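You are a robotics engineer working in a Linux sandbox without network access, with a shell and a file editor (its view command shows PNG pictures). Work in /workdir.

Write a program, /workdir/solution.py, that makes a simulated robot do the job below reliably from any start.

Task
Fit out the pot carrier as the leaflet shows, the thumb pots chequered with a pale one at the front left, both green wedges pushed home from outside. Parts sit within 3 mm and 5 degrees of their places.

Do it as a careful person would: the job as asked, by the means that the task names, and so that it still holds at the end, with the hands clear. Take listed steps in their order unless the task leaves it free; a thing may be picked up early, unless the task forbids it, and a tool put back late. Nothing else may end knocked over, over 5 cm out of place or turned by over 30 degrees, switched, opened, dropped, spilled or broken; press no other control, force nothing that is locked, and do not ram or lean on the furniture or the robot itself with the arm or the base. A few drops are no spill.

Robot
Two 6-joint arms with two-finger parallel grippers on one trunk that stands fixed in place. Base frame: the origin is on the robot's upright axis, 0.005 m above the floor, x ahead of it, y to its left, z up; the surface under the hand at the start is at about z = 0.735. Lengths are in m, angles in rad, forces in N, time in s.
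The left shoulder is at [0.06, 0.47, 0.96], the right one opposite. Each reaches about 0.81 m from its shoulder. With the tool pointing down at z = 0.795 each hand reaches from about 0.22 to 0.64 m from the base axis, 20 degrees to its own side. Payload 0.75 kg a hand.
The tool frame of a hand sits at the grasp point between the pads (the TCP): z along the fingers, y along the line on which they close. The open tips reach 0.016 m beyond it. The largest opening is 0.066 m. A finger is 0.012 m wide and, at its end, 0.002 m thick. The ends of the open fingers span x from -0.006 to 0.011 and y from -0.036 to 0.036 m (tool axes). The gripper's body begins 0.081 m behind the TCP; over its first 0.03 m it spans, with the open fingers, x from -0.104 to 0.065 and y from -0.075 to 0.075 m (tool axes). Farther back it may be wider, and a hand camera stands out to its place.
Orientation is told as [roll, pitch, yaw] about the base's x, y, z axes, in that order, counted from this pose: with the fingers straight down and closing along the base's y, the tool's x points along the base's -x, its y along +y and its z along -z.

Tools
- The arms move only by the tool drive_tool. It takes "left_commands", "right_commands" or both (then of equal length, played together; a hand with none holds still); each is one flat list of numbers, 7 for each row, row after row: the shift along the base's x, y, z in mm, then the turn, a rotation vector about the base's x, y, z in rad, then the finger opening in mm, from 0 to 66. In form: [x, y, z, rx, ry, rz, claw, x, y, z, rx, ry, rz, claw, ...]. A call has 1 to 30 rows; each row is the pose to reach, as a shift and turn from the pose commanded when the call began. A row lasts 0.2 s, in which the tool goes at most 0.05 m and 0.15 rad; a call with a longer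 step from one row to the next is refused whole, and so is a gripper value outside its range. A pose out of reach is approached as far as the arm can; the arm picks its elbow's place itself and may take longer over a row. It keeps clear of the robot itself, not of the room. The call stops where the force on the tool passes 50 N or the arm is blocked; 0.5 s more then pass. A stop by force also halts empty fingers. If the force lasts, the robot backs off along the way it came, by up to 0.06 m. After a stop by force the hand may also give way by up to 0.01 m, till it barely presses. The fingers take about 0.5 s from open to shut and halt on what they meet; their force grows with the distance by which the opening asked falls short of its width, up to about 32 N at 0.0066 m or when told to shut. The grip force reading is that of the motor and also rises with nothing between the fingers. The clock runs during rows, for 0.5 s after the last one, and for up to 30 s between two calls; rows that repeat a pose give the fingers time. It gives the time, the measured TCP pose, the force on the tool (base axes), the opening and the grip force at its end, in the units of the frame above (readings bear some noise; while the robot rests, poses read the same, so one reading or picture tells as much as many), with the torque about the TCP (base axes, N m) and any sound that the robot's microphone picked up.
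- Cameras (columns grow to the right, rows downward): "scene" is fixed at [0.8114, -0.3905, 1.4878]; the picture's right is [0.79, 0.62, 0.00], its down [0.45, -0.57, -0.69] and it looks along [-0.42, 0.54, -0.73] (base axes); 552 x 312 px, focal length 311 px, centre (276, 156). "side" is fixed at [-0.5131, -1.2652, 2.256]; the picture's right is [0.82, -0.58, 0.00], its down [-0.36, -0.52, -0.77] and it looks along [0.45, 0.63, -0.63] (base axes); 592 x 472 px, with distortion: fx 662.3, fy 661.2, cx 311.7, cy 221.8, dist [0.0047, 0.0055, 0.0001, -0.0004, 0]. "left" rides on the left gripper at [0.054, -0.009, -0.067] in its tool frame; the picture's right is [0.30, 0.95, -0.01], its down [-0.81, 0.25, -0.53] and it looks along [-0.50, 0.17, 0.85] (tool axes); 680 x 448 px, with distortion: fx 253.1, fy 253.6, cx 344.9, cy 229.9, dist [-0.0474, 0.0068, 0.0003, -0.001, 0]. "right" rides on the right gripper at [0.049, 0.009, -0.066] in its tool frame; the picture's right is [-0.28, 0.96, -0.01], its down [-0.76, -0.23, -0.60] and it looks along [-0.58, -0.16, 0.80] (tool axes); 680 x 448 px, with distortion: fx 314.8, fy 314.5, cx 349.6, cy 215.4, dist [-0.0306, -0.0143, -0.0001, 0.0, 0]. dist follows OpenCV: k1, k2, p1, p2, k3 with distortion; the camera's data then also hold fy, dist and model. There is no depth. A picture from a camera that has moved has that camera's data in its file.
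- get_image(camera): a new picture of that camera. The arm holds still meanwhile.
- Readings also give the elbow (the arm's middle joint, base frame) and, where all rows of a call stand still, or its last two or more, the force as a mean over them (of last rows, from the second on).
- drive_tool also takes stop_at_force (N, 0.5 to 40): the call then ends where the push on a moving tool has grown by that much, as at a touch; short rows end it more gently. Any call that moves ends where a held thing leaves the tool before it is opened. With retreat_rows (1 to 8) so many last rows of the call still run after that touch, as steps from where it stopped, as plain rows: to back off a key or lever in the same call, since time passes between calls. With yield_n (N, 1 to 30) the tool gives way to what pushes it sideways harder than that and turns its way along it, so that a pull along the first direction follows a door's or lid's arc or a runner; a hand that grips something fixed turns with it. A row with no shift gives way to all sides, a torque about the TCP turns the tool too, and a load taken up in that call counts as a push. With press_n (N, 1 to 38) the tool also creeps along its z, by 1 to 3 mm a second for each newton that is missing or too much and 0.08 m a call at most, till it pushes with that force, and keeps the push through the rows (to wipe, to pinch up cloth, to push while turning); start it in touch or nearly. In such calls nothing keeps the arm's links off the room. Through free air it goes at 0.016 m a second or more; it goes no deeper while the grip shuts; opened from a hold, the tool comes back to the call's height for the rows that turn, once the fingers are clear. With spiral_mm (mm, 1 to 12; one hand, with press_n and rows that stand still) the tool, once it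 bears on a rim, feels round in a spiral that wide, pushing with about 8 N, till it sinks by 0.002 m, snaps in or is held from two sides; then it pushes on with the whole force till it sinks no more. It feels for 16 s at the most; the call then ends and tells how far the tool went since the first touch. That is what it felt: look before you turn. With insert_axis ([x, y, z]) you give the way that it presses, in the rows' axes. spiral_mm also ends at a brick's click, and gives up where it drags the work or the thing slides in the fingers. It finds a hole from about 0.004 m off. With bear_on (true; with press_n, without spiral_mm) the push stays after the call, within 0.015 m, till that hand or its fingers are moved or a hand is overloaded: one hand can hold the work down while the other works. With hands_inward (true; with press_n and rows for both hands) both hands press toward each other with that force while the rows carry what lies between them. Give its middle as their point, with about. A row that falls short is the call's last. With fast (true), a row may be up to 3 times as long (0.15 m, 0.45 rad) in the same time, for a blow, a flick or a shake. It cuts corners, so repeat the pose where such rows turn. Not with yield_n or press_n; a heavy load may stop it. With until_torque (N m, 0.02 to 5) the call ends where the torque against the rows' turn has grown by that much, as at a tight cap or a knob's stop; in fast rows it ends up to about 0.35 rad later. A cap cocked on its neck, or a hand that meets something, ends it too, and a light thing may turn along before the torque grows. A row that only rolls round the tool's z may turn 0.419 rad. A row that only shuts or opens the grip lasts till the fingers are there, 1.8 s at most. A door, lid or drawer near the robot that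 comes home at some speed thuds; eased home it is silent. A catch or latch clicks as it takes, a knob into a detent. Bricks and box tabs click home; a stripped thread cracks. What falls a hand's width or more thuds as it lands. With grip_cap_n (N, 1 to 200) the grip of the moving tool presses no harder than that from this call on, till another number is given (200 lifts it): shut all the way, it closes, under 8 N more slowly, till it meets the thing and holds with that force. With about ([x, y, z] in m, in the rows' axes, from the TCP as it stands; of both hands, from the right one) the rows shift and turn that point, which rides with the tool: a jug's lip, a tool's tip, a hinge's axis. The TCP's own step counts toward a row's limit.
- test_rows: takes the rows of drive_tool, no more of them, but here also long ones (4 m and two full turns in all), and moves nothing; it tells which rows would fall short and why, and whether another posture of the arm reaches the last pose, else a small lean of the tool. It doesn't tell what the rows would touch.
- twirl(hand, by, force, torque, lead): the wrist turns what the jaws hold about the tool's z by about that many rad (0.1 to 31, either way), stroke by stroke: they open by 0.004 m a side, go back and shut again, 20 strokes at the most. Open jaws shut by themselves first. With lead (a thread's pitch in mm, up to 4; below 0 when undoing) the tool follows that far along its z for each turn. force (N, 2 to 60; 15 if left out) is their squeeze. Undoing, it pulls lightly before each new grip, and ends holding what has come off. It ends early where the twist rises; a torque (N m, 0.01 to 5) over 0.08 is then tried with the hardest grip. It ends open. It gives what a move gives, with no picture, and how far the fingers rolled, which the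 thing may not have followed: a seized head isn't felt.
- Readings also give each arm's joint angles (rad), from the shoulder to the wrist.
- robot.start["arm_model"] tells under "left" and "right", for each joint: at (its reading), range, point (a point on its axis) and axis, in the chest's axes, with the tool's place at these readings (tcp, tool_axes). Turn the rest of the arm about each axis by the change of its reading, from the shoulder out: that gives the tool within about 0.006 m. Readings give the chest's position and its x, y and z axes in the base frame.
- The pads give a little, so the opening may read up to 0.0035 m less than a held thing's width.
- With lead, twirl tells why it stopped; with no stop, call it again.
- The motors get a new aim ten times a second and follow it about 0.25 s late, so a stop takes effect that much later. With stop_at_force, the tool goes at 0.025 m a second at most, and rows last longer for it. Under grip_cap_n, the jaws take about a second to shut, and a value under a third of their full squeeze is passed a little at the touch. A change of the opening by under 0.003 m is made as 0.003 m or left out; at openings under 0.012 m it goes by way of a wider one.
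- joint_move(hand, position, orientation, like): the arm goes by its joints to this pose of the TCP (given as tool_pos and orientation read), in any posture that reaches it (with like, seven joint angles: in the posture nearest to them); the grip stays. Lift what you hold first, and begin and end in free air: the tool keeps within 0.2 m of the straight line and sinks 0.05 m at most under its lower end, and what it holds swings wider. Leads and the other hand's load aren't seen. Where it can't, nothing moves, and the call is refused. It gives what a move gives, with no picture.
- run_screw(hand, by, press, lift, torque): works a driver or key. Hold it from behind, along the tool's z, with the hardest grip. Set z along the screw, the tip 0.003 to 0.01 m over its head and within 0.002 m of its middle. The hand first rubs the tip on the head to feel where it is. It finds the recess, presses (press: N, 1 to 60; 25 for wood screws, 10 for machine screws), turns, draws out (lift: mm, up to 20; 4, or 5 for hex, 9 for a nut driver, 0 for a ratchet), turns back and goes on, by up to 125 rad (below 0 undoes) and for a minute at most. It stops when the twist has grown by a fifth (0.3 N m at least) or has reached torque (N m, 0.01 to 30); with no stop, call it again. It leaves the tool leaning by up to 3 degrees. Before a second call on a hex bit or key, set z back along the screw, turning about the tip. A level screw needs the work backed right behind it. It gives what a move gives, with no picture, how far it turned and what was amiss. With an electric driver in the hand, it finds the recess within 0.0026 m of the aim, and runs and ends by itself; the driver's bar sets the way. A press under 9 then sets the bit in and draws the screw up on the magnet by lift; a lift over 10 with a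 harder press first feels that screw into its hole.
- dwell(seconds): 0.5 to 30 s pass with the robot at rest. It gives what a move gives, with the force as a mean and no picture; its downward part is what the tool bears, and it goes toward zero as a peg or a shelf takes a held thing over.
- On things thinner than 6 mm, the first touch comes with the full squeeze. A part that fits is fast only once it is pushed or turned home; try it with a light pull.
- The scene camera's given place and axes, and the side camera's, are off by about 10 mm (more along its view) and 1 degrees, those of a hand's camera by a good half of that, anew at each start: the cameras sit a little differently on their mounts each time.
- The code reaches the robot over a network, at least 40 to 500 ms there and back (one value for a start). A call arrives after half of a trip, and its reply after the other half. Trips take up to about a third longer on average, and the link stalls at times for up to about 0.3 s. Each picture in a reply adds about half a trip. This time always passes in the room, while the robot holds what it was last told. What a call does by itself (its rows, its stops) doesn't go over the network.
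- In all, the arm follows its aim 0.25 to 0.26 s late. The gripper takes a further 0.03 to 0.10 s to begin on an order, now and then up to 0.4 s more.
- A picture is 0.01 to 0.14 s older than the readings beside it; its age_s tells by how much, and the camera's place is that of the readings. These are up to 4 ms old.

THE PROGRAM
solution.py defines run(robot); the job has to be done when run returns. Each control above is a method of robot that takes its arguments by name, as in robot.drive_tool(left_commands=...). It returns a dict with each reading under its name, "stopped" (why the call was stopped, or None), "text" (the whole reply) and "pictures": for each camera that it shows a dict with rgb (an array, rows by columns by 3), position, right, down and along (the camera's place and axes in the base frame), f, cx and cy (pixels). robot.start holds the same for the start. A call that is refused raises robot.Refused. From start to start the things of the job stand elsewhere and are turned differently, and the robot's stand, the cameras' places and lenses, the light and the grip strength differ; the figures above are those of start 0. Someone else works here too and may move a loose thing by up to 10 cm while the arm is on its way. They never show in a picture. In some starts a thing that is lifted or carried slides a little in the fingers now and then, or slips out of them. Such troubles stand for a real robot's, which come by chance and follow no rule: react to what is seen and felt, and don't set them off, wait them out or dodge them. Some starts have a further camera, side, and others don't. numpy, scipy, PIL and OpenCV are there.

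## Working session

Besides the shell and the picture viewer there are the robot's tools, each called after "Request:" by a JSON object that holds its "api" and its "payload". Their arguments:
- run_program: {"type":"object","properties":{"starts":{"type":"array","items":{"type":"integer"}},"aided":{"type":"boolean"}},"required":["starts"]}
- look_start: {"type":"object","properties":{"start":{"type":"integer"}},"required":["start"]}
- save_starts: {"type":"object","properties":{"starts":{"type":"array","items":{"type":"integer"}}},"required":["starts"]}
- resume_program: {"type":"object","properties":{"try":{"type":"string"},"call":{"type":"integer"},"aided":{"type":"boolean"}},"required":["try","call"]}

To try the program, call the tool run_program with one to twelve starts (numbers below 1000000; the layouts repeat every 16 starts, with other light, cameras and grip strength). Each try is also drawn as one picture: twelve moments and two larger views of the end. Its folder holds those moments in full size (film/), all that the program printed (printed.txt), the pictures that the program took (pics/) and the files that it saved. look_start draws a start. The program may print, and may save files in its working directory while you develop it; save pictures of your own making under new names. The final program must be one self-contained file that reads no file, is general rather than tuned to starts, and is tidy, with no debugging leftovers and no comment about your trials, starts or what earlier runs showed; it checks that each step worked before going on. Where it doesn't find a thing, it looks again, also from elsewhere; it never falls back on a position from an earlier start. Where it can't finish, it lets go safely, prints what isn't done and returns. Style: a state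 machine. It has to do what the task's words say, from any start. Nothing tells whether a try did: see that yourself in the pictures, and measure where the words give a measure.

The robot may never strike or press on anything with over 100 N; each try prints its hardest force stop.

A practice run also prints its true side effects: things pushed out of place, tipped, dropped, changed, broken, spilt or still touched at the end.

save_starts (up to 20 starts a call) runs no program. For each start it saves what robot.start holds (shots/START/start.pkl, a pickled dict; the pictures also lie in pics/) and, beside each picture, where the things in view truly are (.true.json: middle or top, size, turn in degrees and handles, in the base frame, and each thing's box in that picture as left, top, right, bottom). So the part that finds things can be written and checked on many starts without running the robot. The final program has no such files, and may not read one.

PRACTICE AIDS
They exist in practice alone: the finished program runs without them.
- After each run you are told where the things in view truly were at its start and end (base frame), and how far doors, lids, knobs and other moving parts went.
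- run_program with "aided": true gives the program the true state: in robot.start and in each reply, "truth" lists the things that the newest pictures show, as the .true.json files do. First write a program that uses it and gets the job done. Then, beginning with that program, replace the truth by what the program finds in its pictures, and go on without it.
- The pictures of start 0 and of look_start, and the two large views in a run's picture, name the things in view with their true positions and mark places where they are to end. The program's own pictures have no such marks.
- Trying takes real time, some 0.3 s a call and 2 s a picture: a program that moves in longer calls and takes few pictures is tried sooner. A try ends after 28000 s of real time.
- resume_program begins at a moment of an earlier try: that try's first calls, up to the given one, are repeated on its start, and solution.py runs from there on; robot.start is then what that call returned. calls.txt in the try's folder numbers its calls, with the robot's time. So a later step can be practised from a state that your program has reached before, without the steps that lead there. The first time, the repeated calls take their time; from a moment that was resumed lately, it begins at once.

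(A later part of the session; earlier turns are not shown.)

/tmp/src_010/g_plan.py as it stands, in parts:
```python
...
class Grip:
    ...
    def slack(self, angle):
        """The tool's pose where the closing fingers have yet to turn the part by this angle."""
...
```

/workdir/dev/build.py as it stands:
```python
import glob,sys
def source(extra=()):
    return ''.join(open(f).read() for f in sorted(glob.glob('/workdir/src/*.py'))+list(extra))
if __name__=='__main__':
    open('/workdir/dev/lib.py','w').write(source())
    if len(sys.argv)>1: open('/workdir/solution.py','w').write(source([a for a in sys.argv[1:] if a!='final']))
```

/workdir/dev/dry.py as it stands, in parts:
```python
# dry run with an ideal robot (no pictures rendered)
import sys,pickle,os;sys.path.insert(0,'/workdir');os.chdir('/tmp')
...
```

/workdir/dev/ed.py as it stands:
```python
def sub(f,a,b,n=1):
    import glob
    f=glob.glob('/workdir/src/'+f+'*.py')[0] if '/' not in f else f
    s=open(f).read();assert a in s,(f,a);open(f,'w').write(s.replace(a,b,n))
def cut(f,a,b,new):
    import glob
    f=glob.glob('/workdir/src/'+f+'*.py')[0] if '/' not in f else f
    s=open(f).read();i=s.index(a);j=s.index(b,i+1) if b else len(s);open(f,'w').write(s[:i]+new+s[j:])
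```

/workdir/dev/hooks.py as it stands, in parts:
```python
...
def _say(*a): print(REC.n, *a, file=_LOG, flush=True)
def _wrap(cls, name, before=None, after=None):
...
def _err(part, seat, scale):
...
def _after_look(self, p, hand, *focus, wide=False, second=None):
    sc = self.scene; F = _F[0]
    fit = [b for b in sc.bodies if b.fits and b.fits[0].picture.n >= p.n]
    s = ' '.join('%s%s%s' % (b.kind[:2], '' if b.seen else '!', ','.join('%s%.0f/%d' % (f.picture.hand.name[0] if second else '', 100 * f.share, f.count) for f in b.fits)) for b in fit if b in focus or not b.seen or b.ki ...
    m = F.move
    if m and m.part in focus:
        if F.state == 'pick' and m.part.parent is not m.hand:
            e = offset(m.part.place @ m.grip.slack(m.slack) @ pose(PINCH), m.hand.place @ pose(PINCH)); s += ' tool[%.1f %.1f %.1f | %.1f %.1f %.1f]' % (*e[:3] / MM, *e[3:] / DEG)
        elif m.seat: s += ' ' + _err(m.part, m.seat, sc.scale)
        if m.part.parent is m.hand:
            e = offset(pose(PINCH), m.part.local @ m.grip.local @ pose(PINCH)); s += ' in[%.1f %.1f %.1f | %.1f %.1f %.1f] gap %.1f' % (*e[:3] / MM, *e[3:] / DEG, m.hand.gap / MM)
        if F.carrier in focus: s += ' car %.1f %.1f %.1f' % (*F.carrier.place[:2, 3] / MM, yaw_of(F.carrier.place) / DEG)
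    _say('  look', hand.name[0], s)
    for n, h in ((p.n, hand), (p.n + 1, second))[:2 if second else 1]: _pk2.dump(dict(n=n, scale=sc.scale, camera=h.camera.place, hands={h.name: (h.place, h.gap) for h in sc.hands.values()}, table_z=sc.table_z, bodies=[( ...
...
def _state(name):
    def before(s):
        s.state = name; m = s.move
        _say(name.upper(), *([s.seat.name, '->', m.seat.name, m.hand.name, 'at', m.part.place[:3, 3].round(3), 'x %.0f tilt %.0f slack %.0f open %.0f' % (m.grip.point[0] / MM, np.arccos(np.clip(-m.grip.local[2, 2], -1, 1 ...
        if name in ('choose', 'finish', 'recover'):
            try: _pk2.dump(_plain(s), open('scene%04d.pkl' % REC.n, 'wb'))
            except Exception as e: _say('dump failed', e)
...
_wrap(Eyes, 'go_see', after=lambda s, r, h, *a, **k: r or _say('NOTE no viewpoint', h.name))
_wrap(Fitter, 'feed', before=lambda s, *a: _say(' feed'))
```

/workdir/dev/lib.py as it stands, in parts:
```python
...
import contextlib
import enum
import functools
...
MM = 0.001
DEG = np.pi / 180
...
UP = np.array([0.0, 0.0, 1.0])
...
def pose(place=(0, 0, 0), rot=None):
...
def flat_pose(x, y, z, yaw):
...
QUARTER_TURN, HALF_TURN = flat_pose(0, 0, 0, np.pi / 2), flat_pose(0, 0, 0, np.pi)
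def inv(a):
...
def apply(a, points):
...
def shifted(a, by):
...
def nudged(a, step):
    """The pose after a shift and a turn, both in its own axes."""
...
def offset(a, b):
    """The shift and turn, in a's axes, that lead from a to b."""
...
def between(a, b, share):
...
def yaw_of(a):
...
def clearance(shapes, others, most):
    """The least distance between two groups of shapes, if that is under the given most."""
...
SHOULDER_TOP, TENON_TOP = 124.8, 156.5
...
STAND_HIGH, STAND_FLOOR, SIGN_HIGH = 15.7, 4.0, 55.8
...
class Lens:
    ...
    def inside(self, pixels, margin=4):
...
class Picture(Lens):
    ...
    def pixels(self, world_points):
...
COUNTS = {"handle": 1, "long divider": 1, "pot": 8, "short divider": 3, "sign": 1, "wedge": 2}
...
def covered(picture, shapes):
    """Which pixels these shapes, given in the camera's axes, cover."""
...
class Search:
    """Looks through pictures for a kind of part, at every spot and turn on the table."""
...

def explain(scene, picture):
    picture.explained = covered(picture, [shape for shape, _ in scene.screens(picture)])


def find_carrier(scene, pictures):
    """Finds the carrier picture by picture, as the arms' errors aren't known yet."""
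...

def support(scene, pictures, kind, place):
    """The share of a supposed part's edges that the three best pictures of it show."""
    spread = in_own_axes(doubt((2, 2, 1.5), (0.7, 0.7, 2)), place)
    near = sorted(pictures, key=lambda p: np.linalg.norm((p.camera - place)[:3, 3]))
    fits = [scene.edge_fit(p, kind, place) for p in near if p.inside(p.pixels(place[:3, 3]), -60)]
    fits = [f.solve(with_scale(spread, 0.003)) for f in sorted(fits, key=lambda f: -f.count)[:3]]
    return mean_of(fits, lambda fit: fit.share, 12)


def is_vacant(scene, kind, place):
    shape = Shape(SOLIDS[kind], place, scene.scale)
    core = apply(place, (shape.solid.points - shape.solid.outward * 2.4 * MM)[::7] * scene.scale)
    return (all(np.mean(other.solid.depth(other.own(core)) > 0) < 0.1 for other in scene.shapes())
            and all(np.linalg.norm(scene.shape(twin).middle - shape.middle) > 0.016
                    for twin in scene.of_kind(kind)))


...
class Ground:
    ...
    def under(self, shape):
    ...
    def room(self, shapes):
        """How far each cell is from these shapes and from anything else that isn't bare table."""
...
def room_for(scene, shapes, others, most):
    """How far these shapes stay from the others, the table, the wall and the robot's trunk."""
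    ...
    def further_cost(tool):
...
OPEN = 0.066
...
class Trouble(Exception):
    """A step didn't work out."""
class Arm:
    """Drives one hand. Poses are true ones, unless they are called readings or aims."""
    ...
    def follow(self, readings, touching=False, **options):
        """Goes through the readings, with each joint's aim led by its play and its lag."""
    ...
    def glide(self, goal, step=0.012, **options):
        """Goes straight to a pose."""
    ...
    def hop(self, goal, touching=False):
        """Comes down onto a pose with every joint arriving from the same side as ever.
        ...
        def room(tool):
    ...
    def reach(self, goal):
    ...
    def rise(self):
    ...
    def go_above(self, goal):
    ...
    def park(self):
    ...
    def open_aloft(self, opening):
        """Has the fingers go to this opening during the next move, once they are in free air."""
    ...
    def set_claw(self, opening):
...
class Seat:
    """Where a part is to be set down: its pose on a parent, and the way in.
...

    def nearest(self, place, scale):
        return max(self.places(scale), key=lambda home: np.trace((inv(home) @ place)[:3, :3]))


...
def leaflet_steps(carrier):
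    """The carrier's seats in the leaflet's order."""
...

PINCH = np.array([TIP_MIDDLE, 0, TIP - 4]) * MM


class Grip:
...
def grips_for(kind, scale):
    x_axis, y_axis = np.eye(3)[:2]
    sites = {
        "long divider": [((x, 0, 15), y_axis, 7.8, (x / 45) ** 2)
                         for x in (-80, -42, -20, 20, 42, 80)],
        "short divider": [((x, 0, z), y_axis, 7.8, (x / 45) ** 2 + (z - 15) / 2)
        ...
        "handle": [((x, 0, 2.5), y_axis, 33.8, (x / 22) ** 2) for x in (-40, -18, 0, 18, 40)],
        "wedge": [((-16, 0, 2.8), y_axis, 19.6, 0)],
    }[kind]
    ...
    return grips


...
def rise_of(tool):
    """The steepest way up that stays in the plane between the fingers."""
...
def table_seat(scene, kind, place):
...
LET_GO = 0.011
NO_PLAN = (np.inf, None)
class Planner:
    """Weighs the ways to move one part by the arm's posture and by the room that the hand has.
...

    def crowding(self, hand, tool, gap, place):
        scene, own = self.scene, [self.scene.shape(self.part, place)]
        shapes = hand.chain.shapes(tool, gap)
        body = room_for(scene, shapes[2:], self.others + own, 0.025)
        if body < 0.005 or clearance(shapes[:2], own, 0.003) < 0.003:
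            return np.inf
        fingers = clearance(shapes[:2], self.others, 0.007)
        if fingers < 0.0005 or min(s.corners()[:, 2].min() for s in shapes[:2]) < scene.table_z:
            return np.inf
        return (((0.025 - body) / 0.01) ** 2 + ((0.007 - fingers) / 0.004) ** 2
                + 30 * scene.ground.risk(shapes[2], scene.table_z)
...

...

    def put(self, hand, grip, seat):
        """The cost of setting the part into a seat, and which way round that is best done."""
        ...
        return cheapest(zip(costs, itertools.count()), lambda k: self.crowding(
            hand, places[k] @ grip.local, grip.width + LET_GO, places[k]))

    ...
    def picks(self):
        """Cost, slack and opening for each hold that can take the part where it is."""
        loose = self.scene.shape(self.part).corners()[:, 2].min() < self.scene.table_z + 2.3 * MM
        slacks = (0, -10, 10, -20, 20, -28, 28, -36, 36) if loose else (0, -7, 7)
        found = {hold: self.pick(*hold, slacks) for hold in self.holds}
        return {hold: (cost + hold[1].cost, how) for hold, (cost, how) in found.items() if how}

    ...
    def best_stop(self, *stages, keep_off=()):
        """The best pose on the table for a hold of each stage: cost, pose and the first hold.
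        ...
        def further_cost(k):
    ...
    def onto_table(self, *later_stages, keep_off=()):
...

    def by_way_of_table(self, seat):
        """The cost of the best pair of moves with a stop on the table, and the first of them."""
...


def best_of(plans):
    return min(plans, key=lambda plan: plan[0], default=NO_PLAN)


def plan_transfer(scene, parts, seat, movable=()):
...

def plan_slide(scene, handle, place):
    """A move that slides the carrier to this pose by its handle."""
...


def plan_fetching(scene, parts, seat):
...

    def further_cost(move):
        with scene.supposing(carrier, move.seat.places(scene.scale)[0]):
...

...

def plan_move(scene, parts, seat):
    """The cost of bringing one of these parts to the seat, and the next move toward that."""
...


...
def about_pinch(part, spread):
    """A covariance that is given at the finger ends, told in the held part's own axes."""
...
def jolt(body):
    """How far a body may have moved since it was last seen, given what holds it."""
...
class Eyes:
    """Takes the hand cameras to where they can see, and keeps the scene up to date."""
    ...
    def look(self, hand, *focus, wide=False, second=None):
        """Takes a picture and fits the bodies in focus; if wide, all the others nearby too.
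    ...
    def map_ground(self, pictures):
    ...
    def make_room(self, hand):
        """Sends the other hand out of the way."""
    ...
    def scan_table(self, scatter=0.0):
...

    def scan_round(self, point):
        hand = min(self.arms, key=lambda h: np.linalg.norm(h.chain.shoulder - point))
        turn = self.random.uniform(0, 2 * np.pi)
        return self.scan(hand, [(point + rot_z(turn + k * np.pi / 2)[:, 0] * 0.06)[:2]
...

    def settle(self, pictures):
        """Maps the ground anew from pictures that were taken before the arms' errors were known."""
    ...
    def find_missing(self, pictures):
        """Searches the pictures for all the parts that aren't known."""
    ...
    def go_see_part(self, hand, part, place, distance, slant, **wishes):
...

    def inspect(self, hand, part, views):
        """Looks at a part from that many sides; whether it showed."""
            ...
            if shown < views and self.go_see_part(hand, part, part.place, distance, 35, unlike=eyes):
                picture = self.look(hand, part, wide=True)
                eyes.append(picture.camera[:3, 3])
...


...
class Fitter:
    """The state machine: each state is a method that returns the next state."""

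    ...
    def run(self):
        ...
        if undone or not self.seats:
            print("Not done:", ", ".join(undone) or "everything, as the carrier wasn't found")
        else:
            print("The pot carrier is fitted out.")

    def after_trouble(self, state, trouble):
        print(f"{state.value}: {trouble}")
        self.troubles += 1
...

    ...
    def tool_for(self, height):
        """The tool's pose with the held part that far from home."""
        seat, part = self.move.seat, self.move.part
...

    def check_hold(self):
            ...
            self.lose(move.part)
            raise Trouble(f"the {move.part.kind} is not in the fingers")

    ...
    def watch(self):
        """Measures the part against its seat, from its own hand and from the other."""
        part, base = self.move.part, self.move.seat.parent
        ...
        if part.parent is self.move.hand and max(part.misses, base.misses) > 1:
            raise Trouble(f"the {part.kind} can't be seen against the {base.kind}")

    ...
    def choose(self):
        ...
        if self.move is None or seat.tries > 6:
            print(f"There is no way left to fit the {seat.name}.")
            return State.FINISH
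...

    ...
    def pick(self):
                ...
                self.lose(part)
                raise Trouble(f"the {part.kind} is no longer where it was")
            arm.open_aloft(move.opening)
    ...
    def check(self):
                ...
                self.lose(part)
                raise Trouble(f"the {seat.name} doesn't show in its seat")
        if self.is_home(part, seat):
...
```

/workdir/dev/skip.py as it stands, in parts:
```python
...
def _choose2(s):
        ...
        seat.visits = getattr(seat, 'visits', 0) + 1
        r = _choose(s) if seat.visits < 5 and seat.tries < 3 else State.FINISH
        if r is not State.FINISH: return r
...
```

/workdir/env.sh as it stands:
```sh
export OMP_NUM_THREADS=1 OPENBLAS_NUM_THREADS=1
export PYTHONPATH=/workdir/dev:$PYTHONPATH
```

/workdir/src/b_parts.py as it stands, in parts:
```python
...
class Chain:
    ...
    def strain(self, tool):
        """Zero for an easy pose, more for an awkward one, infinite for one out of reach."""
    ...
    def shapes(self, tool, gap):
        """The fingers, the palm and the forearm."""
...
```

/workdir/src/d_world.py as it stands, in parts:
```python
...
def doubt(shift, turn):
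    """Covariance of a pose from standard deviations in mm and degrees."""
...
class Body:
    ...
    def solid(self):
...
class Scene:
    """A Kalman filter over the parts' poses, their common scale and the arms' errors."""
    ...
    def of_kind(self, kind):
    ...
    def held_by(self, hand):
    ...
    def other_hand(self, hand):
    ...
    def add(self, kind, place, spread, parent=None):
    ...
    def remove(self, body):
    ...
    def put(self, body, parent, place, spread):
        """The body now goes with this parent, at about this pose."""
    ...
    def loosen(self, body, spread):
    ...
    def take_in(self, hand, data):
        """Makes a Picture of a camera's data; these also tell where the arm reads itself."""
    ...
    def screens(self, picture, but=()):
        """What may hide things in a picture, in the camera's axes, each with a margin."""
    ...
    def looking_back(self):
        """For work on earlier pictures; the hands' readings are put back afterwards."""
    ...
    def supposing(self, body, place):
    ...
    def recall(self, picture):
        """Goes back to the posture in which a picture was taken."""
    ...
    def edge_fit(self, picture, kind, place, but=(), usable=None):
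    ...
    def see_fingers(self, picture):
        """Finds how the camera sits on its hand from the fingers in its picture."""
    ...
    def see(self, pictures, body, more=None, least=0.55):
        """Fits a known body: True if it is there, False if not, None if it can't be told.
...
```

```bash
cd /workdir && . env.sh && cd dev && cat > /tmp/e1.py <<'E'
from ed import *
cut('g_','def plan_slide(','    def further_cost(move):','''def plan_slides(scene, carrier, places):
    """For each pose that the carrier is free to slide to, the cost and the move."""
    planner, here = Planner(scene, carrier), scene.shape(carrier)
    others = [scene.shape(body) for body in scene.bodies if carrier not in (body, body.parent)]
    bare = (scene.ground.room([]) > 0.012) | scene.ground.under(here)
    least = clearance([here], others, 0.008) - 0.001

    def is_free(place):
        shape = scene.shape(carrier, place)
        return bare[scene.ground.under(shape)].all() and clearance([shape], others, least) >= least

    for place in places:
        cost, hold = best_of((cost + hand.chain.strain(place @ grip.local), (hand, grip))
                             for (hand, grip), (cost, _) in planner.picks.items())
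        if cost < np.inf and all(is_free(between(carrier.place, place, k / 5)) for k in range(1, 6)):
            way = offset(carrier.place, place)
            yield (cost + 4 + (np.hypot(*way[:2]) / 0.04) ** 2 + (way[5] / (15 * DEG)) ** 2,
                   planner.move(hold, table_seat(scene, "carrier", place)))


def plan_fetching(scene, parts, seat):
    """A slide of the carrier that brings the seat within reach."""
    carrier = seat.parent
    towed = max((-1, 1), key=lambda end: carrier.place[1, 0] * carrier.place[1, 3] * end)
    pivot = pose((-0.05 * towed, 0, 0))
    options = plan_slides(scene, carrier, [
        carrier.place @ pivot @ flat_pose(far * towed, 0, 0, turn * DEG) @ inv(pivot)
        for far in (-0.03, 0, 0.03, 0.06, 0.09) for turn in (-16, -8, 0, 8, 16) if far or turn])

''')
sub('g_','''        "wedge": [((-16''','''        "carrier": [((x, 0, TENON_TOP - 13), y_axis, 20, 0) for x in (-134.4, 134.4)],
        "wedge": [((-16''')
sub('g_','''        slacks = (0, -10, 10, -20, 20, -28, 28, -36, 36) if loose else (0, -7, 7)
''','''        slacks = (0, -10, 10, -20, 20, -28, 28, -36, 36) if loose else (0, -7, 7)
        slacks = (0,) if self.part.kind == "carrier" else slacks
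''')
sub('g_','''    def nearest(self, place, scale):
        return max(self.places(scale), key=lambda home: np.trace((inv(home) @ place)[:3, :3]))
''','''    def twin_of(self, place):
        return np.argmax([np.trace((inv(home) @ place)[:3, :3]) for home in self.places(1)])

    def nearest(self, place, scale):
        return self.places(scale)[self.twin_of(place)]
''')
sub('e_search','''def explain(scene, picture):
    picture.explained = covered(picture, [shape for shape, _ in scene.screens(picture)])''','''def explain(scene, picture, but=()):
    picture.explained = covered(picture, [shape for shape, _ in scene.screens(picture, but)])''')
sub('e_search','def support(scene, pictures, kind, place):','def support(scene, pictures, kind, place, but=()):')
sub('e_search','''    fits = [scene.edge_fit(p, kind, place) for p in near if p.inside(p.pixels(place[:3, 3]), -60)]''','''    fits = [scene.edge_fit(p, kind, place, but) for p in near
            if p.inside(p.pixels(place[:3, 3]), -60)]''')
sub('e_search','''def is_vacant(''','''def refind_carrier(scene, pictures, carrier):
    """Finds the carrier after it was moved, with all that it holds; whether it showed."""
    load = [body for body in scene.bodies if carrier in (body, body.parent)]
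    for picture in pictures:
        scene.recall(picture)
        explain(scene, picture, load)
    best, most = None, 0.62
    for place in Search(scene, pictures, "carrier", np.eye(3), 3).best(8, np.pi):
        place = place @ (HALF_TURN if place[:3, 0] @ carrier.place[:3, 0] < 0 else np.eye(4))
        with scene.supposing(carrier, place):
            share = support(scene, pictures, "carrier", place, [carrier])
        if share > most:
            best, most = place, share
    if best is None:
        return False
    scene.put(carrier, scene.table, best, doubt((3, 3, 0.05), (0.02, 0.02, 2)))
    for picture in pictures:
        scene.recall(picture)
        scene.see([picture], carrier, least=0.62)
    return True


def is_vacant(''')
E
python3 /tmp/e1.py; cat > ../src/i_job.py <<'E'


# ---------------------------------------------------------------- the job

class State(enum.Enum):
    SURVEY = "survey"
    CHOOSE = "choose"
    SEARCH = "search"
    APPROACH = "approach"
    GRIP = "grip"
    SLIDE = "slide"
    LIFT = "lift"
    CARRY = "carry"
    ENTER = "enter"
    FEED = "feed"
    RELEASE = "release"
    CHECK = "check"
    RECOVER = "recover"
    REVIEW = "review"
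    FINISH = "finish"
    END = "end"


class Fitter:
    """The state machine: each state is a method that returns the next state."""

    def __init__(self, robot):
        self.robot, self.scene = robot, Scene(robot.start)
        self.arms = {hand: Arm(robot, self.scene, hand) for hand in self.scene.hands.values()}
        self.eyes = Eyes(self.scene, self.arms)
        self.carrier = self.carrier_place = self.seat = self.move = self.watcher = None
        self.seats, self.done, self.reviewed, self.last_seen = [], set(), set(), None
        self.dither, self.random = np.zeros(6), np.random.default_rng(0)
        self.troubles = self.searches = self.returns = 0

    def run(self):
        state = State.SURVEY
        while state is not State.END:
            try:
                state = getattr(self, state.value)()
            except (Trouble, self.robot.Refused) as trouble:
                state = self.after_trouble(state, trouble)
        undone = [seat.name for seat in self.seats if seat not in self.done]
        if undone or not self.seats:
            print("Not done:", ", ".join(undone) or "everything, as the carrier wasn't found")
        else:
            print("The pot carrier is fitted out.")

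    def after_trouble(self, state, trouble):
        print(f"{state.value}: {trouble}")
        self.troubles += 1
        if state is State.FINISH:
            return State.END
        return State.RECOVER if self.troubles < 25 else State.FINISH

    # ------------------------------------------------------------ helpers

    @property
    def arm(self):
        return self.arms[self.move.hand]

    @property
    def holding(self):
        return self.move is not None and self.scene.held_by(self.move.hand) is not None

    def loose_parts(self, seat):
        parts = [part for part in self.scene.of_kind(seat.kind)
                 if all(part is not other.part for other in self.seats)]
        if seat.pale is None or not parts:
            return parts
        shades = {pot: np.median(pot.shades) for pot in self.scene.of_kind("pot") if pot.shades}
        middle = np.mean(np.percentile(list(shades.values()), (20, 80)))
        return [pot for pot in parts if pot in shades and (shades[pot] > middle) == seat.pale]

    def errors(self, part, seat):
        """How far the part's leading corners are beside their way in, and have yet to go."""
        corners = np.array(list(itertools.product(*zip(part.solid.low, part.solid.high))))
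        home = seat.nearest(part.place, self.scene.scale)
        goals = apply(home, corners * self.scene.scale)
        leading = (goals - goals.mean(0)) @ seat.way < 0
        apart = (apply(part.place, corners * self.scene.scale) - goals)[leading]
        to_go = apart @ seat.way
        return np.abs((apart - np.outer(to_go, seat.way)) @ home[:3, :3]).max(), to_go.max()

    def beside(self):
        return self.errors(self.move.part, self.move.seat)[0]

    def way_left(self):
        return self.errors(self.move.part, self.move.seat)[1]

    def has_entered(self):
        seat = self.move.seat
        return self.beside() < 8 * MM and self.way_left() < seat.entry * self.scene.scale - 2.2 * MM

    def is_home(self, part, seat, slack=1.0):
        scale = self.scene.scale
        middle = pose(part.solid.middle * scale)
        error = offset(seat.nearest(part.place, scale) @ middle, part.place @ middle)
        return (np.linalg.norm(error[:3]) < 1.9 * MM * slack
                and np.linalg.norm(error[3:]) < 3.6 * DEG * slack
                and self.errors(part, seat)[1] < 2.2 * MM * slack)

    def tool_at_part(self, height):
        tool = self.move.grip.tool(self.move.part.place, self.move.slack)
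        return shifted(tool, rise_of(tool) * height)

    def tool_for(self, height):
        """The tool's pose with the held part that far from home."""
        seat, part = self.move.seat, self.move.part
        home = nudged(seat.places(self.scene.scale)[self.move.twin], self.dither)
        off_the_bottom = UP * (1 - seat.way[2]) * MM
        return shifted(home, seat.way * height + off_the_bottom) @ inv(part.local)

    def try_elsewhere(self):
        """Shifts and turns the aim a little, in case the pictures mislead."""
        x, y, turn = self.random.uniform(-0.7, 0.7, 3) * MM
        self.dither = np.array([x, y, 0, 0, 0, 0.6 * turn / self.move.part.solid.radius])

    def part_has_moved(self):
        way = offset(self.move.start, self.move.part.place)
        return np.linalg.norm(way[:3]) > 0.01 or np.linalg.norm(way[3:]) > 10 * DEG

    def check_hold(self):
        move = self.move
        if move.hand.gap < max(move.grip.width - 0.009, 0.0008):
            self.lose(move.part)
            raise Trouble(f"the {move.part.kind} is not in the fingers")

    def unseat(self, part):
        for seat in self.seats:
            if seat.part is part:
                seat.part = None
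                self.done.discard(seat)

    def lose(self, part):
        self.unseat(part)
        self.last_seen = part.place[:3, 3]
        if part is not self.carrier:
            self.scene.remove(part)

    def post_watcher(self):
        """Takes the other hand to where its camera sees the part go in."""
        move, seat, other = self.move, self.move.seat, self.scene.other_hand(self.move.hand)
        entering = self.tool_for(seat.entry / 2) @ move.part.local
        keep_off = [shape for height in (0, seat.entry + 0.05)
                    for shape in self.arm.shapes(self.tool_for(height))]
        posted = seat.tight and self.eyes.go_see_part(other, move.part, entering, 0.22, 55,
                                                      keep_off=keep_off)
        self.watcher = other if posted else None

    def watch(self):
        """Measures the part against its seat, from its own hand and from the other."""
        part, base = self.move.part, self.move.seat.parent
        if self.holding:
            self.check_hold()
            self.scene.loosen(part, jolt(part) / 25 ** 2)
        self.scene.loosen(self.carrier, jolt(self.carrier) / 20 ** 2)
        bases = [base] if base in self.scene.bodies else []
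        self.eyes.look(self.move.hand, *bases, part, second=self.watcher)
        if self.holding and bases and max(part.misses, base.misses) > 1:
            raise Trouble(f"the {part.kind} can't be seen against the {base.kind}")

    def let_go(self):
        """Takes the load off the arm, opens the fingers and draws them up; where the part was."""
        move, arm = self.move, self.arm
        arm.follow([move.hand.read], touching=True)
        place = move.part.place
        arm.set_claw(min(OPEN, max(move.grip.width, move.hand.gap) + LET_GO))
        arm.glide(shifted(move.hand.place, UP * 0.04), 0.01)
        return place

    def replan_put(self, give_up):
        """Fits the move to how the part now sits in the fingers; if need be it is set aside."""
        move, scene = self.move, self.scene
        planner, grip = Planner(scene, move.part), copy.copy(move.grip)
        grip.local = inv(move.part.local)
        seats = [] if give_up else [move.seat]
        if move.part.kind == "sign":
            seats += [Seat("stand", "sign", stand, pose(UP * STAND_FLOOR * MM),
                           [STAND_HIGH - STAND_FLOOR]) for stand in scene.of_kind("stand")]
        for seat in seats:
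            twin = planner.put(move.hand, grip, seat, lenient=True)[1]
            if twin is not None:
                move.seat, move.twin = seat, twin
                return
        stop = planner.best_stop({(move.hand, grip): 0})[1]
        if stop is None:
            raise Trouble(f"there is no place to set the {move.part.kind} down")
        move.seat, move.twin = stop, 0

    def set_down_here(self):
        """Lowers the held part onto whatever is under it, and lets go."""
        hand, part = self.move.hand, self.move.part
        others, tool = self.scene.shapes([part]), hand.place
        while room_for(self.scene, self.arm.shapes(tool), others, 0.002) > 0.001:
            tool = shifted(tool, -UP * 0.002)
        self.arm.glide(tool, touching=True)
        self.let_go()
        self.lose(part)

    # ------------------------------------------------------------ states

    def survey(self):
        """Looks the table over and finds the carrier and the parts."""
        scene, pictures = self.scene, []
        with scene.looking_back():
            for name, hand in scene.hands.items():
                picture = scene.take_in(hand, self.robot.start["pictures"][name])
                scene.see_fingers(picture)
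                hand.table_hue = picture.table_hue
                pictures.append(picture)
        self.eyes.map_ground(pictures)
        for scatter in (0, 0.04, 0.08):
            pictures += self.eyes.scan_table(scatter)
            with scene.looking_back():
                self.carrier = find_carrier(scene, pictures)
            if self.carrier:
                self.eyes.settle(pictures)
                self.eyes.find_missing(pictures)
                self.seats, self.carrier_place = leaflet_steps(self.carrier), self.carrier.place
                return State.CHOOSE
        return State.FINISH

    def choose(self):
        """Plans the next move toward the first step of the leaflet that isn't done."""
        seat = self.seat = next((seat for seat in self.seats if seat not in self.done), None)
        if self.carrier.misses > 1:
            return State.SEARCH
        if (seat is None or seat.kind == "handle") and not self.done <= self.reviewed:
            return State.REVIEW
        if seat is None:
            return self.choose_way_back()
        if len(self.scene.of_kind(seat.kind)) < COUNTS[seat.kind]:
            return State.SEARCH
        self.searches = 0
        parts = [seat.part] if seat.part else self.loose_parts(seat)
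        self.move = plan_move(self.scene, parts, seat)[1] if parts else None
        seat.tries += 1
        if self.move is None or seat.tries > 10:
            print(f"There is no way left to fit the {seat.name}.")
            return State.FINISH
        return State.APPROACH

    def choose_way_back(self):
        """Has the carrier slid back if it has come far from where it stood."""
        way = offset(self.carrier.place, self.carrier_place)
        self.returns += 1
        if self.returns > 3 or (np.hypot(*way[:2]) < 0.038 and abs(way[5]) < 23 * DEG):
            return State.FINISH
        places = [nudged(self.carrier.place, way * share) for share in (0.8, 1)]
        self.move = best_of(plan_slides(self.scene, self.carrier, places))[1]
        return State.APPROACH if self.move else State.FINISH

    def search(self):
        """Looks for what is missing, first round where it was last seen, then everywhere."""
        self.searches += 1
        if self.searches > 6:
            print("A part is nowhere to be seen.")
            return State.FINISH
        near, self.last_seen, before = self.last_seen, None, self.carrier.place
        if self.carrier.misses > 1:
            pictures = self.eyes.scan_round(before[:3, 3])
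            with self.scene.looking_back():
                if not refind_carrier(self.scene, pictures, self.carrier):
                    return State.SEARCH
            self.carrier_place = self.carrier.place @ inv(before) @ self.carrier_place
            self.eyes.map_ground(pictures)
        else:
            self.eyes.find_missing(self.eyes.scan_table(0.04) if near is None
                                   else self.eyes.scan_round(near))
        return State.CARRY if self.holding else State.CHOOSE

    def approach(self):
        """Brings the open hand over the part, and sees that this is still there."""
        move, arm = self.move, self.arm
        hand, part = move.hand, move.part
        self.eyes.make_room(hand)
        self.watcher, self.dither = None, np.zeros(6)
        arm.open_aloft(move.opening)
        arm.go_above(self.tool_at_part(0.03))
        self.eyes.look(hand, part, wide=True)
        if not (part.parent.seen if part.seen is None else part.seen):
            if not self.eyes.inspect(hand, part, 1):
                self.lose(part)
                raise Trouble(f"the {part.kind} is no longer where it was")
            arm.open_aloft(move.opening)
        if self.part_has_moved():
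            return State.CHOOSE
        arm.reach(self.tool_at_part(0.03))
        return State.GRIP

    def grip(self):
        """Takes the fingers down round the part by sight, and shuts them."""
        move, arm, pinch = self.move, self.arm, pose(PINCH)
        for tries in range(9):
            self.eyes.look(move.hand, move.part)
            if move.part.misses or move.part.parent.misses or self.part_has_moved():
                raise Trouble(f"the {move.part.kind} has moved")
            goal = self.tool_at_part(0) @ pinch
            height = (move.hand.place @ pinch - goal)[:3, 3] @ rise_of(goal)
            miss = np.abs(offset(self.tool_at_part(height) @ pinch, move.hand.place @ pinch)[:3])
            ease = MM * (1 + max(0, tries - 2) / 3)
            if abs(height) < 1.7 * ease and (miss < np.array([2, 1.4, 2]) * ease).all():
                arm.set_claw(0)
                return State.SLIDE if move.part is self.carrier else State.LIFT
            astride = (miss < np.array([4, 2.2, 4]) * (ease + MM * (height < 0.01))).all()
            arm.glide(self.tool_at_part(0 if astride else 0.025), 0.008)
        raise Trouble(f"the fingers don't get round the {move.part.kind}")

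    def slide(self):
        """Draws the carrier over the table by its tenon."""
        move, scene, carrier = self.move, self.scene, self.carrier
        start, goal = carrier.place, move.seat.places(scene.scale)[0]
        hold = inv(start) @ move.hand.place
        steps = int(np.linalg.norm(((goal - start) @ hold)[:3, 3]) / 0.02) + 1
        for step in range(steps):
            before = inv(move.hand.place) @ carrier.place
            self.arm.glide(between(start, goal, (step + 1) / steps) @ hold, 0.004, touching=True)
            guess = move.hand.place @ before
            scene.put(carrier, scene.table, flat_pose(*guess[:2, 3], scene.table_z, yaw_of(guess)),
                      jolt(carrier))
            self.eyes.look(move.hand, carrier)
        self.let_go()
        scene.loosen(carrier, jolt(carrier))
        self.eyes.inspect(move.hand, carrier, 1)
        self.reviewed.clear()
        return State.CHOOSE

    def lift(self):
        """Lifts the part and sees how it sits in the fingers; one that is in its seat stays."""
        move, scene = self.move, self.scene
        hand, part, seat = move.hand, move.part, move.seat
        in_seat = seat.part is part and self.has_entered()
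        way_out = next((each.way for each in self.seats if each.part is part), UP)
        squared = hand.place @ inv(move.grip.local)
        unsquared = offset(squared, part.place) * np.repeat((0.3, 0.3), 3)
        self.unseat(part)
        scene.put(part, hand, squared, np.outer(unsquared, unsquared))
        scene.loosen(part, jolt(part) / 6 + about_pinch(part, doubt(0.12, 0.25)))
        self.check_hold()
        if in_seat:
            move.twin = seat.twin_of(part.place)
            self.post_watcher()
            self.watch()
            return State.FEED if seat.tight else State.ENTER
        self.arm.glide(shifted(hand.place, way_out * 0.04), 0.01, touching=True)
        self.check_hold()
        self.eyes.look(hand, part)
        return State.CARRY

    def carry(self):
        """Brings the part to just before its seat."""
        move, arm = self.move, self.arm
        self.replan_put(give_up=move.troubles > 1)
        seat, self.dither = move.seat, np.zeros(6)
        clear = seat.entry + 0.018
        arm.go_above(self.tool_for(clear))
        self.check_hold()
        self.eyes.look(move.hand, self.carrier, move.part, wide=True)
        if seat.parent.misses:
            self.eyes.inspect(move.hand, seat.parent, 1)
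            raise Trouble(f"the {seat.parent.kind} has moved")
        self.post_watcher()
        arm.reach(shifted(self.tool_for(clear), UP * (1 - seat.way[2]) * 0.012))
        self.watch()
        return State.ENTER

    def enter(self):
        """Lines the part up and dips it into its seat, again and again till it is in."""
        move, seat = self.move, self.move.seat
        gate = seat.entry * self.scene.scale * seat.tight
        from_above = seat.way[2] > 0.5
        self.arm.hop(self.tool_for(gate + 5 * MM))
        self.watch()
        for tries in range(9):
            if not from_above and self.beside() < (1.7 + 0.1 * tries) * MM:
                return State.FEED
            if seat.tight and tries > 2:
                self.try_elsewhere()
            depth = -5 if not from_above else 5 if seat.tight else 1.2
            self.arm.hop(self.tool_for(gate - depth * MM), touching=from_above)
            self.watch()
            if seat.tight and from_above and self.has_entered():
                return State.FEED
            if not seat.tight and self.way_left() < (1.3 + 0.3 * tries) * MM:
                if seat is not self.seat or self.is_home(move.part, seat, 0.7 + 0.06 * tries):
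                    return State.RELEASE
        raise Trouble(f"the {move.part.kind} won't go in")

    def feed(self):
        """Pushes the part home by steps, and eases off where it sticks."""
        gates, stalls = self.move.seat.gates * self.scene.scale, 0
        while (left := self.way_left()) > 0.8 * MM and stalls < 5:
            height = max(left - (0.008 if stalls else 0.016), -1.5 * MM,
                         *(gate - 6 * MM for gate in gates if gate < left + 1.5 * MM))
            self.arm.glide(self.tool_for(height), 0.004, touching=True)
            self.watch()
            if self.way_left() > 0.7 * left + 0.3 * height:
                if self.way_left() < 1.6 * MM:
                    break
                stalls += 1
                self.try_elsewhere()
                self.arm.glide(self.tool_for(self.way_left() + 2.5 * MM), touching=True)
                self.watch()
        if not self.has_entered():
            raise Trouble(f"the {self.move.part.kind} won't go in")
        return State.RELEASE

    def release(self):
        move, scene = self.move, self.scene
        scene.put(move.part, move.seat.parent, self.let_go(), doubt((0.2, 0.2, 0.6), 0.3))
        move.seat.part = move.part
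        for body in scene.bodies:
            if body is move.part or body.parent is self.carrier:
                scene.loosen(body, jolt(body) / (5 if body is move.part else 20))
        return State.CHECK

    def check(self):
        """Sees whether the part sits in its place, from more sides where one look leaves doubt."""
        seat, part = self.move.seat, self.move.part
        self.watch()
        if seat is self.seat:
            self.done.add(seat)
            self.reviewed.discard(seat)
            if not (part.seen and self.is_home(part, seat, 0.85)):
                self.look_closer(self.move.hand, seat)
        return State.CHOOSE

    def look_closer(self, hand, seat, slack=1.0):
        self.done.discard(seat)
        self.eyes.make_room(hand)
        if not self.eyes.inspect(hand, seat.part, 2):
            self.lose(seat.part)
            raise Trouble(f"the {seat.name} doesn't show in its seat")
        if self.is_home(seat.part, seat, slack):
            self.done.add(seat)

    def recover(self):
        """Backs the hands out after trouble; a held part gets another try or is set aside."""
        move = self.move
        if self.holding:
            move.troubles += 1
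            if move.troubles > 4:
                self.set_down_here()
            else:
                back = move.seat.entry + 0.02 - self.way_left()
                if back > 0 and self.beside() < 0.02:
                    self.arm.glide(shifted(move.hand.place, move.seat.way * back), touching=True)
                self.arm.rise()
                self.eyes.make_room(move.hand)
                self.check_hold()
                self.eyes.look(move.hand, self.carrier, move.part, wide=True)
                return State.SEARCH if self.carrier.misses > 1 else State.CARRY
        for arm in self.arms.values():
            if arm.claw < arm.hand.gap - 0.002:
                arm.set_claw(min(OPEN, arm.hand.gap + LET_GO))
            arm.rise()
        return State.CHOOSE if self.seats else State.SURVEY

    def review(self):
        """Looks over what stands out of the carrier, and takes back any step that has not held."""
        hand = self.eyes.nearest_hand(self.carrier.place[:3, 3])
        seats = [seat for seat in self.seats if seat in self.done and "divider" not in seat.kind]
        self.reviewed = set(self.done)
        self.eyes.make_room(hand)
        self.eyes.inspect(hand, self.carrier, 2, [seat.part for seat in seats])
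        for seat in seats:
            if seat.part.misses or not self.is_home(seat.part, seat, 1.15):
                self.look_closer(hand, seat, 1.2)
        return State.CHOOSE

    def finish(self):
        if self.holding:
            self.set_down_here()
        for arm in self.arms.values():
            arm.rise()
        for arm in self.arms.values():
            arm.park()
        return State.END


def run(robot):
    Fitter(robot).run()
E
cat > /tmp/e1.py <<'E'
from ed import *
sub('a_','import enum','import copy\nimport enum')
sub('i_',' * np.repeat((0.3, 0.3), 3)',' * 0.3')
sub('h_','''    def scan_round(self, point):
        hand = min(self.arms, key=lambda h: np.linalg.norm(h.chain.shoulder - point))
        turn = self.random.uniform(0, 2 * np.pi)''','''    def nearest_hand(self, point):
        return min(self.arms, key=lambda hand: np.linalg.norm(hand.chain.shoulder - point))

    def scan_round(self, point):
        hand, turn = self.nearest_hand(point), self.random.uniform(0, 2 * np.pi)''')
sub('h_','def inspect(self, hand, part, views):','def inspect(self, hand, part, views, also=()):')
sub('h_','picture = self.look(hand, part, wide=True)','picture = self.look(hand, part, *also, wide=True)')
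sub('g_','''    def crowding(self, hand, tool, gap, place):
''','''    def crowding(self, hand, tool, gap, place, lenient=False):
''')
sub('g_','''        if body < 0.005 or clearance(shapes[:2], own, 0.003) < 0.003:
            return np.inf
        fingers = clearance(shapes[:2], self.others, 0.007)
        if fingers < 0.0005 or min(s.corners()[:, 2].min() for s in shapes[:2]) < scene.table_z:
            return np.inf
''','''        spare = 0.003 * lenient
        if body + spare < 0.005 or clearance(shapes[:2], own, 0.003) + 2 * spare < 0.003:
            return np.inf
        fingers = clearance(shapes[:2], self.others, 0.007)
        lowest = min(shape.corners()[:, 2].min() for shape in shapes[:2])
        if min(fingers - 0.0005, lowest - scene.table_z) + spare < 0:
            return np.inf
''')
sub('g_','def put(self, hand, grip, seat):','def put(self, hand, grip, seat, lenient=False):')
sub('g_','grip.width + LET_GO, places[k]))','grip.width + LET_GO, places[k], lenient))')
s=open('hooks.py').read()
s=s.replace("F.state == 'pick' and m.part.parent is not m.hand","F.state in ('approach', 'grip')").replace("m.part.place @ m.grip.slack(m.slack) @","m.grip.tool(m.part.place, m.slack) @")
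s=s.replace("_say(name.upper(), *([s.seat.name,","_say(name.upper().replace('APPROACH', 'PICK'), *([s.seat and s.seat.name,").replace("if name == 'pick' else","if name == 'approach' else").replace("_wrap(Fitter, 'feed', before=lambda s, *a: _say(' feed'))","_wrap(Fitter, 'replan_put', before=lambda s, **k: setattr(s, '_was', s.move.seat), after=lambda s, r, **k: s._was is s.move.seat or _say('NOTE aside'))\n_wrap(Fitter, 'look_closer', before=lambda s, h, t, *a: _say('NOTE closer', t.name, _err(t.part, t, s.scene.scale)))")
open('hooks.py','w').write(s)
E
python3 /tmp/e1.py; python3 build.py; python3 t_plan.py 4 6 & python3 t_plan.py 1 14; wait; cat dry.py
```

```text
# 1 28s  lo:L1/10 sh:L1/10 sh:L7/20s10 sh:L3/30 si:L1/30 R5/20>L1/20 L5/30s10 R6/30>L1/10 *R33/40>R27/60s36>L8/40 L6/10 L3/20 R6/0>L3/20 R6/30>L3/30 ha:L2/10 we:L2/30 we:L12/0>R8/50
# 14 25s  lo:L0/0 sh:L0/0 sh:L4/20 sh:L6/20s10 si:L0/20 L1/20 L4/30 L3/20 R4/20>L1/20 L3/20 L0/0 L4/40 R16/50s28>L3/20 ha:L0/0 we:L2/10 we:L11/0>L8/-40
# 4 57s  lo:L3/0s10 sh:L1/10 sh:L5/20 sh:L6/20 si:L0/10 R3/10>L0/20 L6/30s10 R5/30>L1/10 NONE(3) *L11/0[-0.  3.]>L5/20 R4/0>L1/0 R5/0>L2/20 L6/60 ha:L1/10 we:L2/10 we:?L9/-40
# 6 24s  lo:L6/20>L0/20 sh:L1/10 sh:L3/30 sh:L5/20>L1/30 si:L0/0 L3/30 R4/20>L1/20 R4/10>L0/30 R8/10>L5/30 L5/20 L4/40 R7/20>L4/30 R12/60s10>L4/40 ha:L1/20 we:L2/0 we:*L16/0[-2.  9.]>L6/-20
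# dry run with an ideal robot (no pictures rendered)
import sys,pickle,os;sys.path.insert(0,'/workdir');os.chdir('/tmp')
import solution as S,numpy as np
class Fake:
    Refused=RuntimeError
    def __init__(s,n):
        s.start=pickle.load(open(f'/workdir/shots/{n}/start.pkl','rb'));s.T={h:S.read_pose(s.start,h) for h in S.HANDS};s.m={h:S.inv(s.T[h])@S.told_camera(s.start['pictures'][h]) for h in S.HANDS}
    def drive_tool(s,**kw):
        r={'stopped':None,'text':''}
        for h in S.HANDS:
            if h+'_commands' in kw:
                w=np.array(kw[h+'_commands'][-7:]);s.T[h]=S.pose(s.T[h][:3,3]+w[:3]/1000,S.rot_exp(w[3:6])@s.T[h][:3,:3]);print(h[0],len(kw[h+'_commands'])//7,s.T[h][:3,3].round(2),end='; ')
            r.update({h+'_tool_pos':s.T[h][:3,3],h+'_orientation':S.Rotation.from_matrix(s.T[h][:3,:3]@S.DOWN).as_euler('xyz'),h+'_finger_gap':.066})
        return r
    def get_image(s,camera):
        C=s.T[camera]@s.m[camera];return {'pictures':{camera:{**s.start['pictures'][camera],'position':C[:3,3],'right':C[:3,0],'down':C[:3,1],'along':C[:3,2]}}}
S.FRICTION=True
S.run(Fake(int(sys.argv[1])))
```

```bash
cd /workdir && . env.sh && cd dev && cat > /tmp/e1.py <<'E'
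from ed import *
cut('g_','''    def further_cost(move):
        with scene.supposing''','def plan_move','''    def after(option, rest_of_cost):
        cost, move = option
        with scene.supposing(carrier, move.seat.places(scene.scale)[0]):
            return cost + rest_of_cost(), move

    likeliest = sorted(options, key=lambda option: after(
        option, lambda: min(Planner(scene, parts[0]).puts(seat).values()))[0])[:4]
    return best_of(after(option, lambda: plan_transfer(scene, parts, seat)[0]) for option in likeliest)


''')
cut('g_','''    def by_way_of_table(self''','''def best_of''','''    def puts(self, seat):
        return {hold: 1.5 * self.put(*hold, seat)[0] + hold[1].cost for hold in self.holds}

    def by_way_of_table(self, seat):
        """The cost of the best pair of moves with a stop on the table, and the first of them."""
        return self.onto_table(self.puts(seat)) if self.picks else NO_PLAN


''')
sub('i_','''        squared = hand.place @ inv(move.grip.local)
''','''        miss = offset(self.tool_at_part(0) @ AT_PINCH, hand.place @ AT_PINCH) * (1, 0, 1, 0, 1, 0)
        squared = nudged(hand.place @ AT_PINCH, -miss) @ inv(move.grip.local @ AT_PINCH)
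''')
sub('i_','move, arm, pinch = self.move, self.arm, pose(PINCH)','move, arm = self.move, self.arm')
sub('i_','@ pinch','@ AT_PINCH',99)
sub('g_','''TIP - 4]) * MM
''','''TIP - 4]) * MM
AT_PINCH = pose(PINCH)
''')
sub('h_','pose(PINCH)','AT_PINCH')
E
python3 /tmp/e1.py; sed -i 's/seat.visits < 5 and seat.tries < 3/seat.visits < 9 and seat.tries < 6/' skip.py; cd ..; python3 dev/build.py dev/hooks.py dev/skip.py dev/rec.py; cd dev; python3 t_plan.py 4 & python3 t_plan.py 6; wait; cat skip.py | head -20
```

```text
# 6 28s  lo:L6/20>L0/20 sh:L1/10 sh:L3/30 sh:L5/20>L1/30 si:L0/0 L3/30 R4/20>L1/20 R4/10>L0/30 R8/10>L5/30 L5/20 L4/40 R7/20>L4/30 R12/60s10>L4/40 ha:L1/20 we:L2/0 we:*L16/0[-2.  9.]>L7/-30
# 4 40s  lo:L3/0s10 sh:L1/10 sh:L5/20 sh:L6/20 si:L0/10 R3/10>L0/20 L6/30s10 R5/30>L1/10 *L20/0[-0.  3.]>R14/50s10>L4/30 L5/20 R4/0>L1/0 R5/0>L2/20 L6/60 ha:L1/10 we:L2/10 we:?L9/-40

# ---- dev: skip seats that fail, to learn about the later steps
_choose = Fitter.choose
def _choose2(s):
    s.troubles = 0
    while True:
        seat = next((t for t in s.seats if t not in s.done), None)
        if seat is None: return _choose(s)
        seat.visits = getattr(seat, 'visits', 0) + 1
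        r = _choose(s) if seat.visits < 9 and seat.tries < 6 else State.FINISH
        if r is not State.FINISH: return r
        _say('NOTE skip', seat.name); print('skip', seat.name); s.done.add(seat); s.searches = 0
        COUNTS[seat.kind] = len(s.scene.of_kind(seat.kind))
Fitter.choose = _choose2
```

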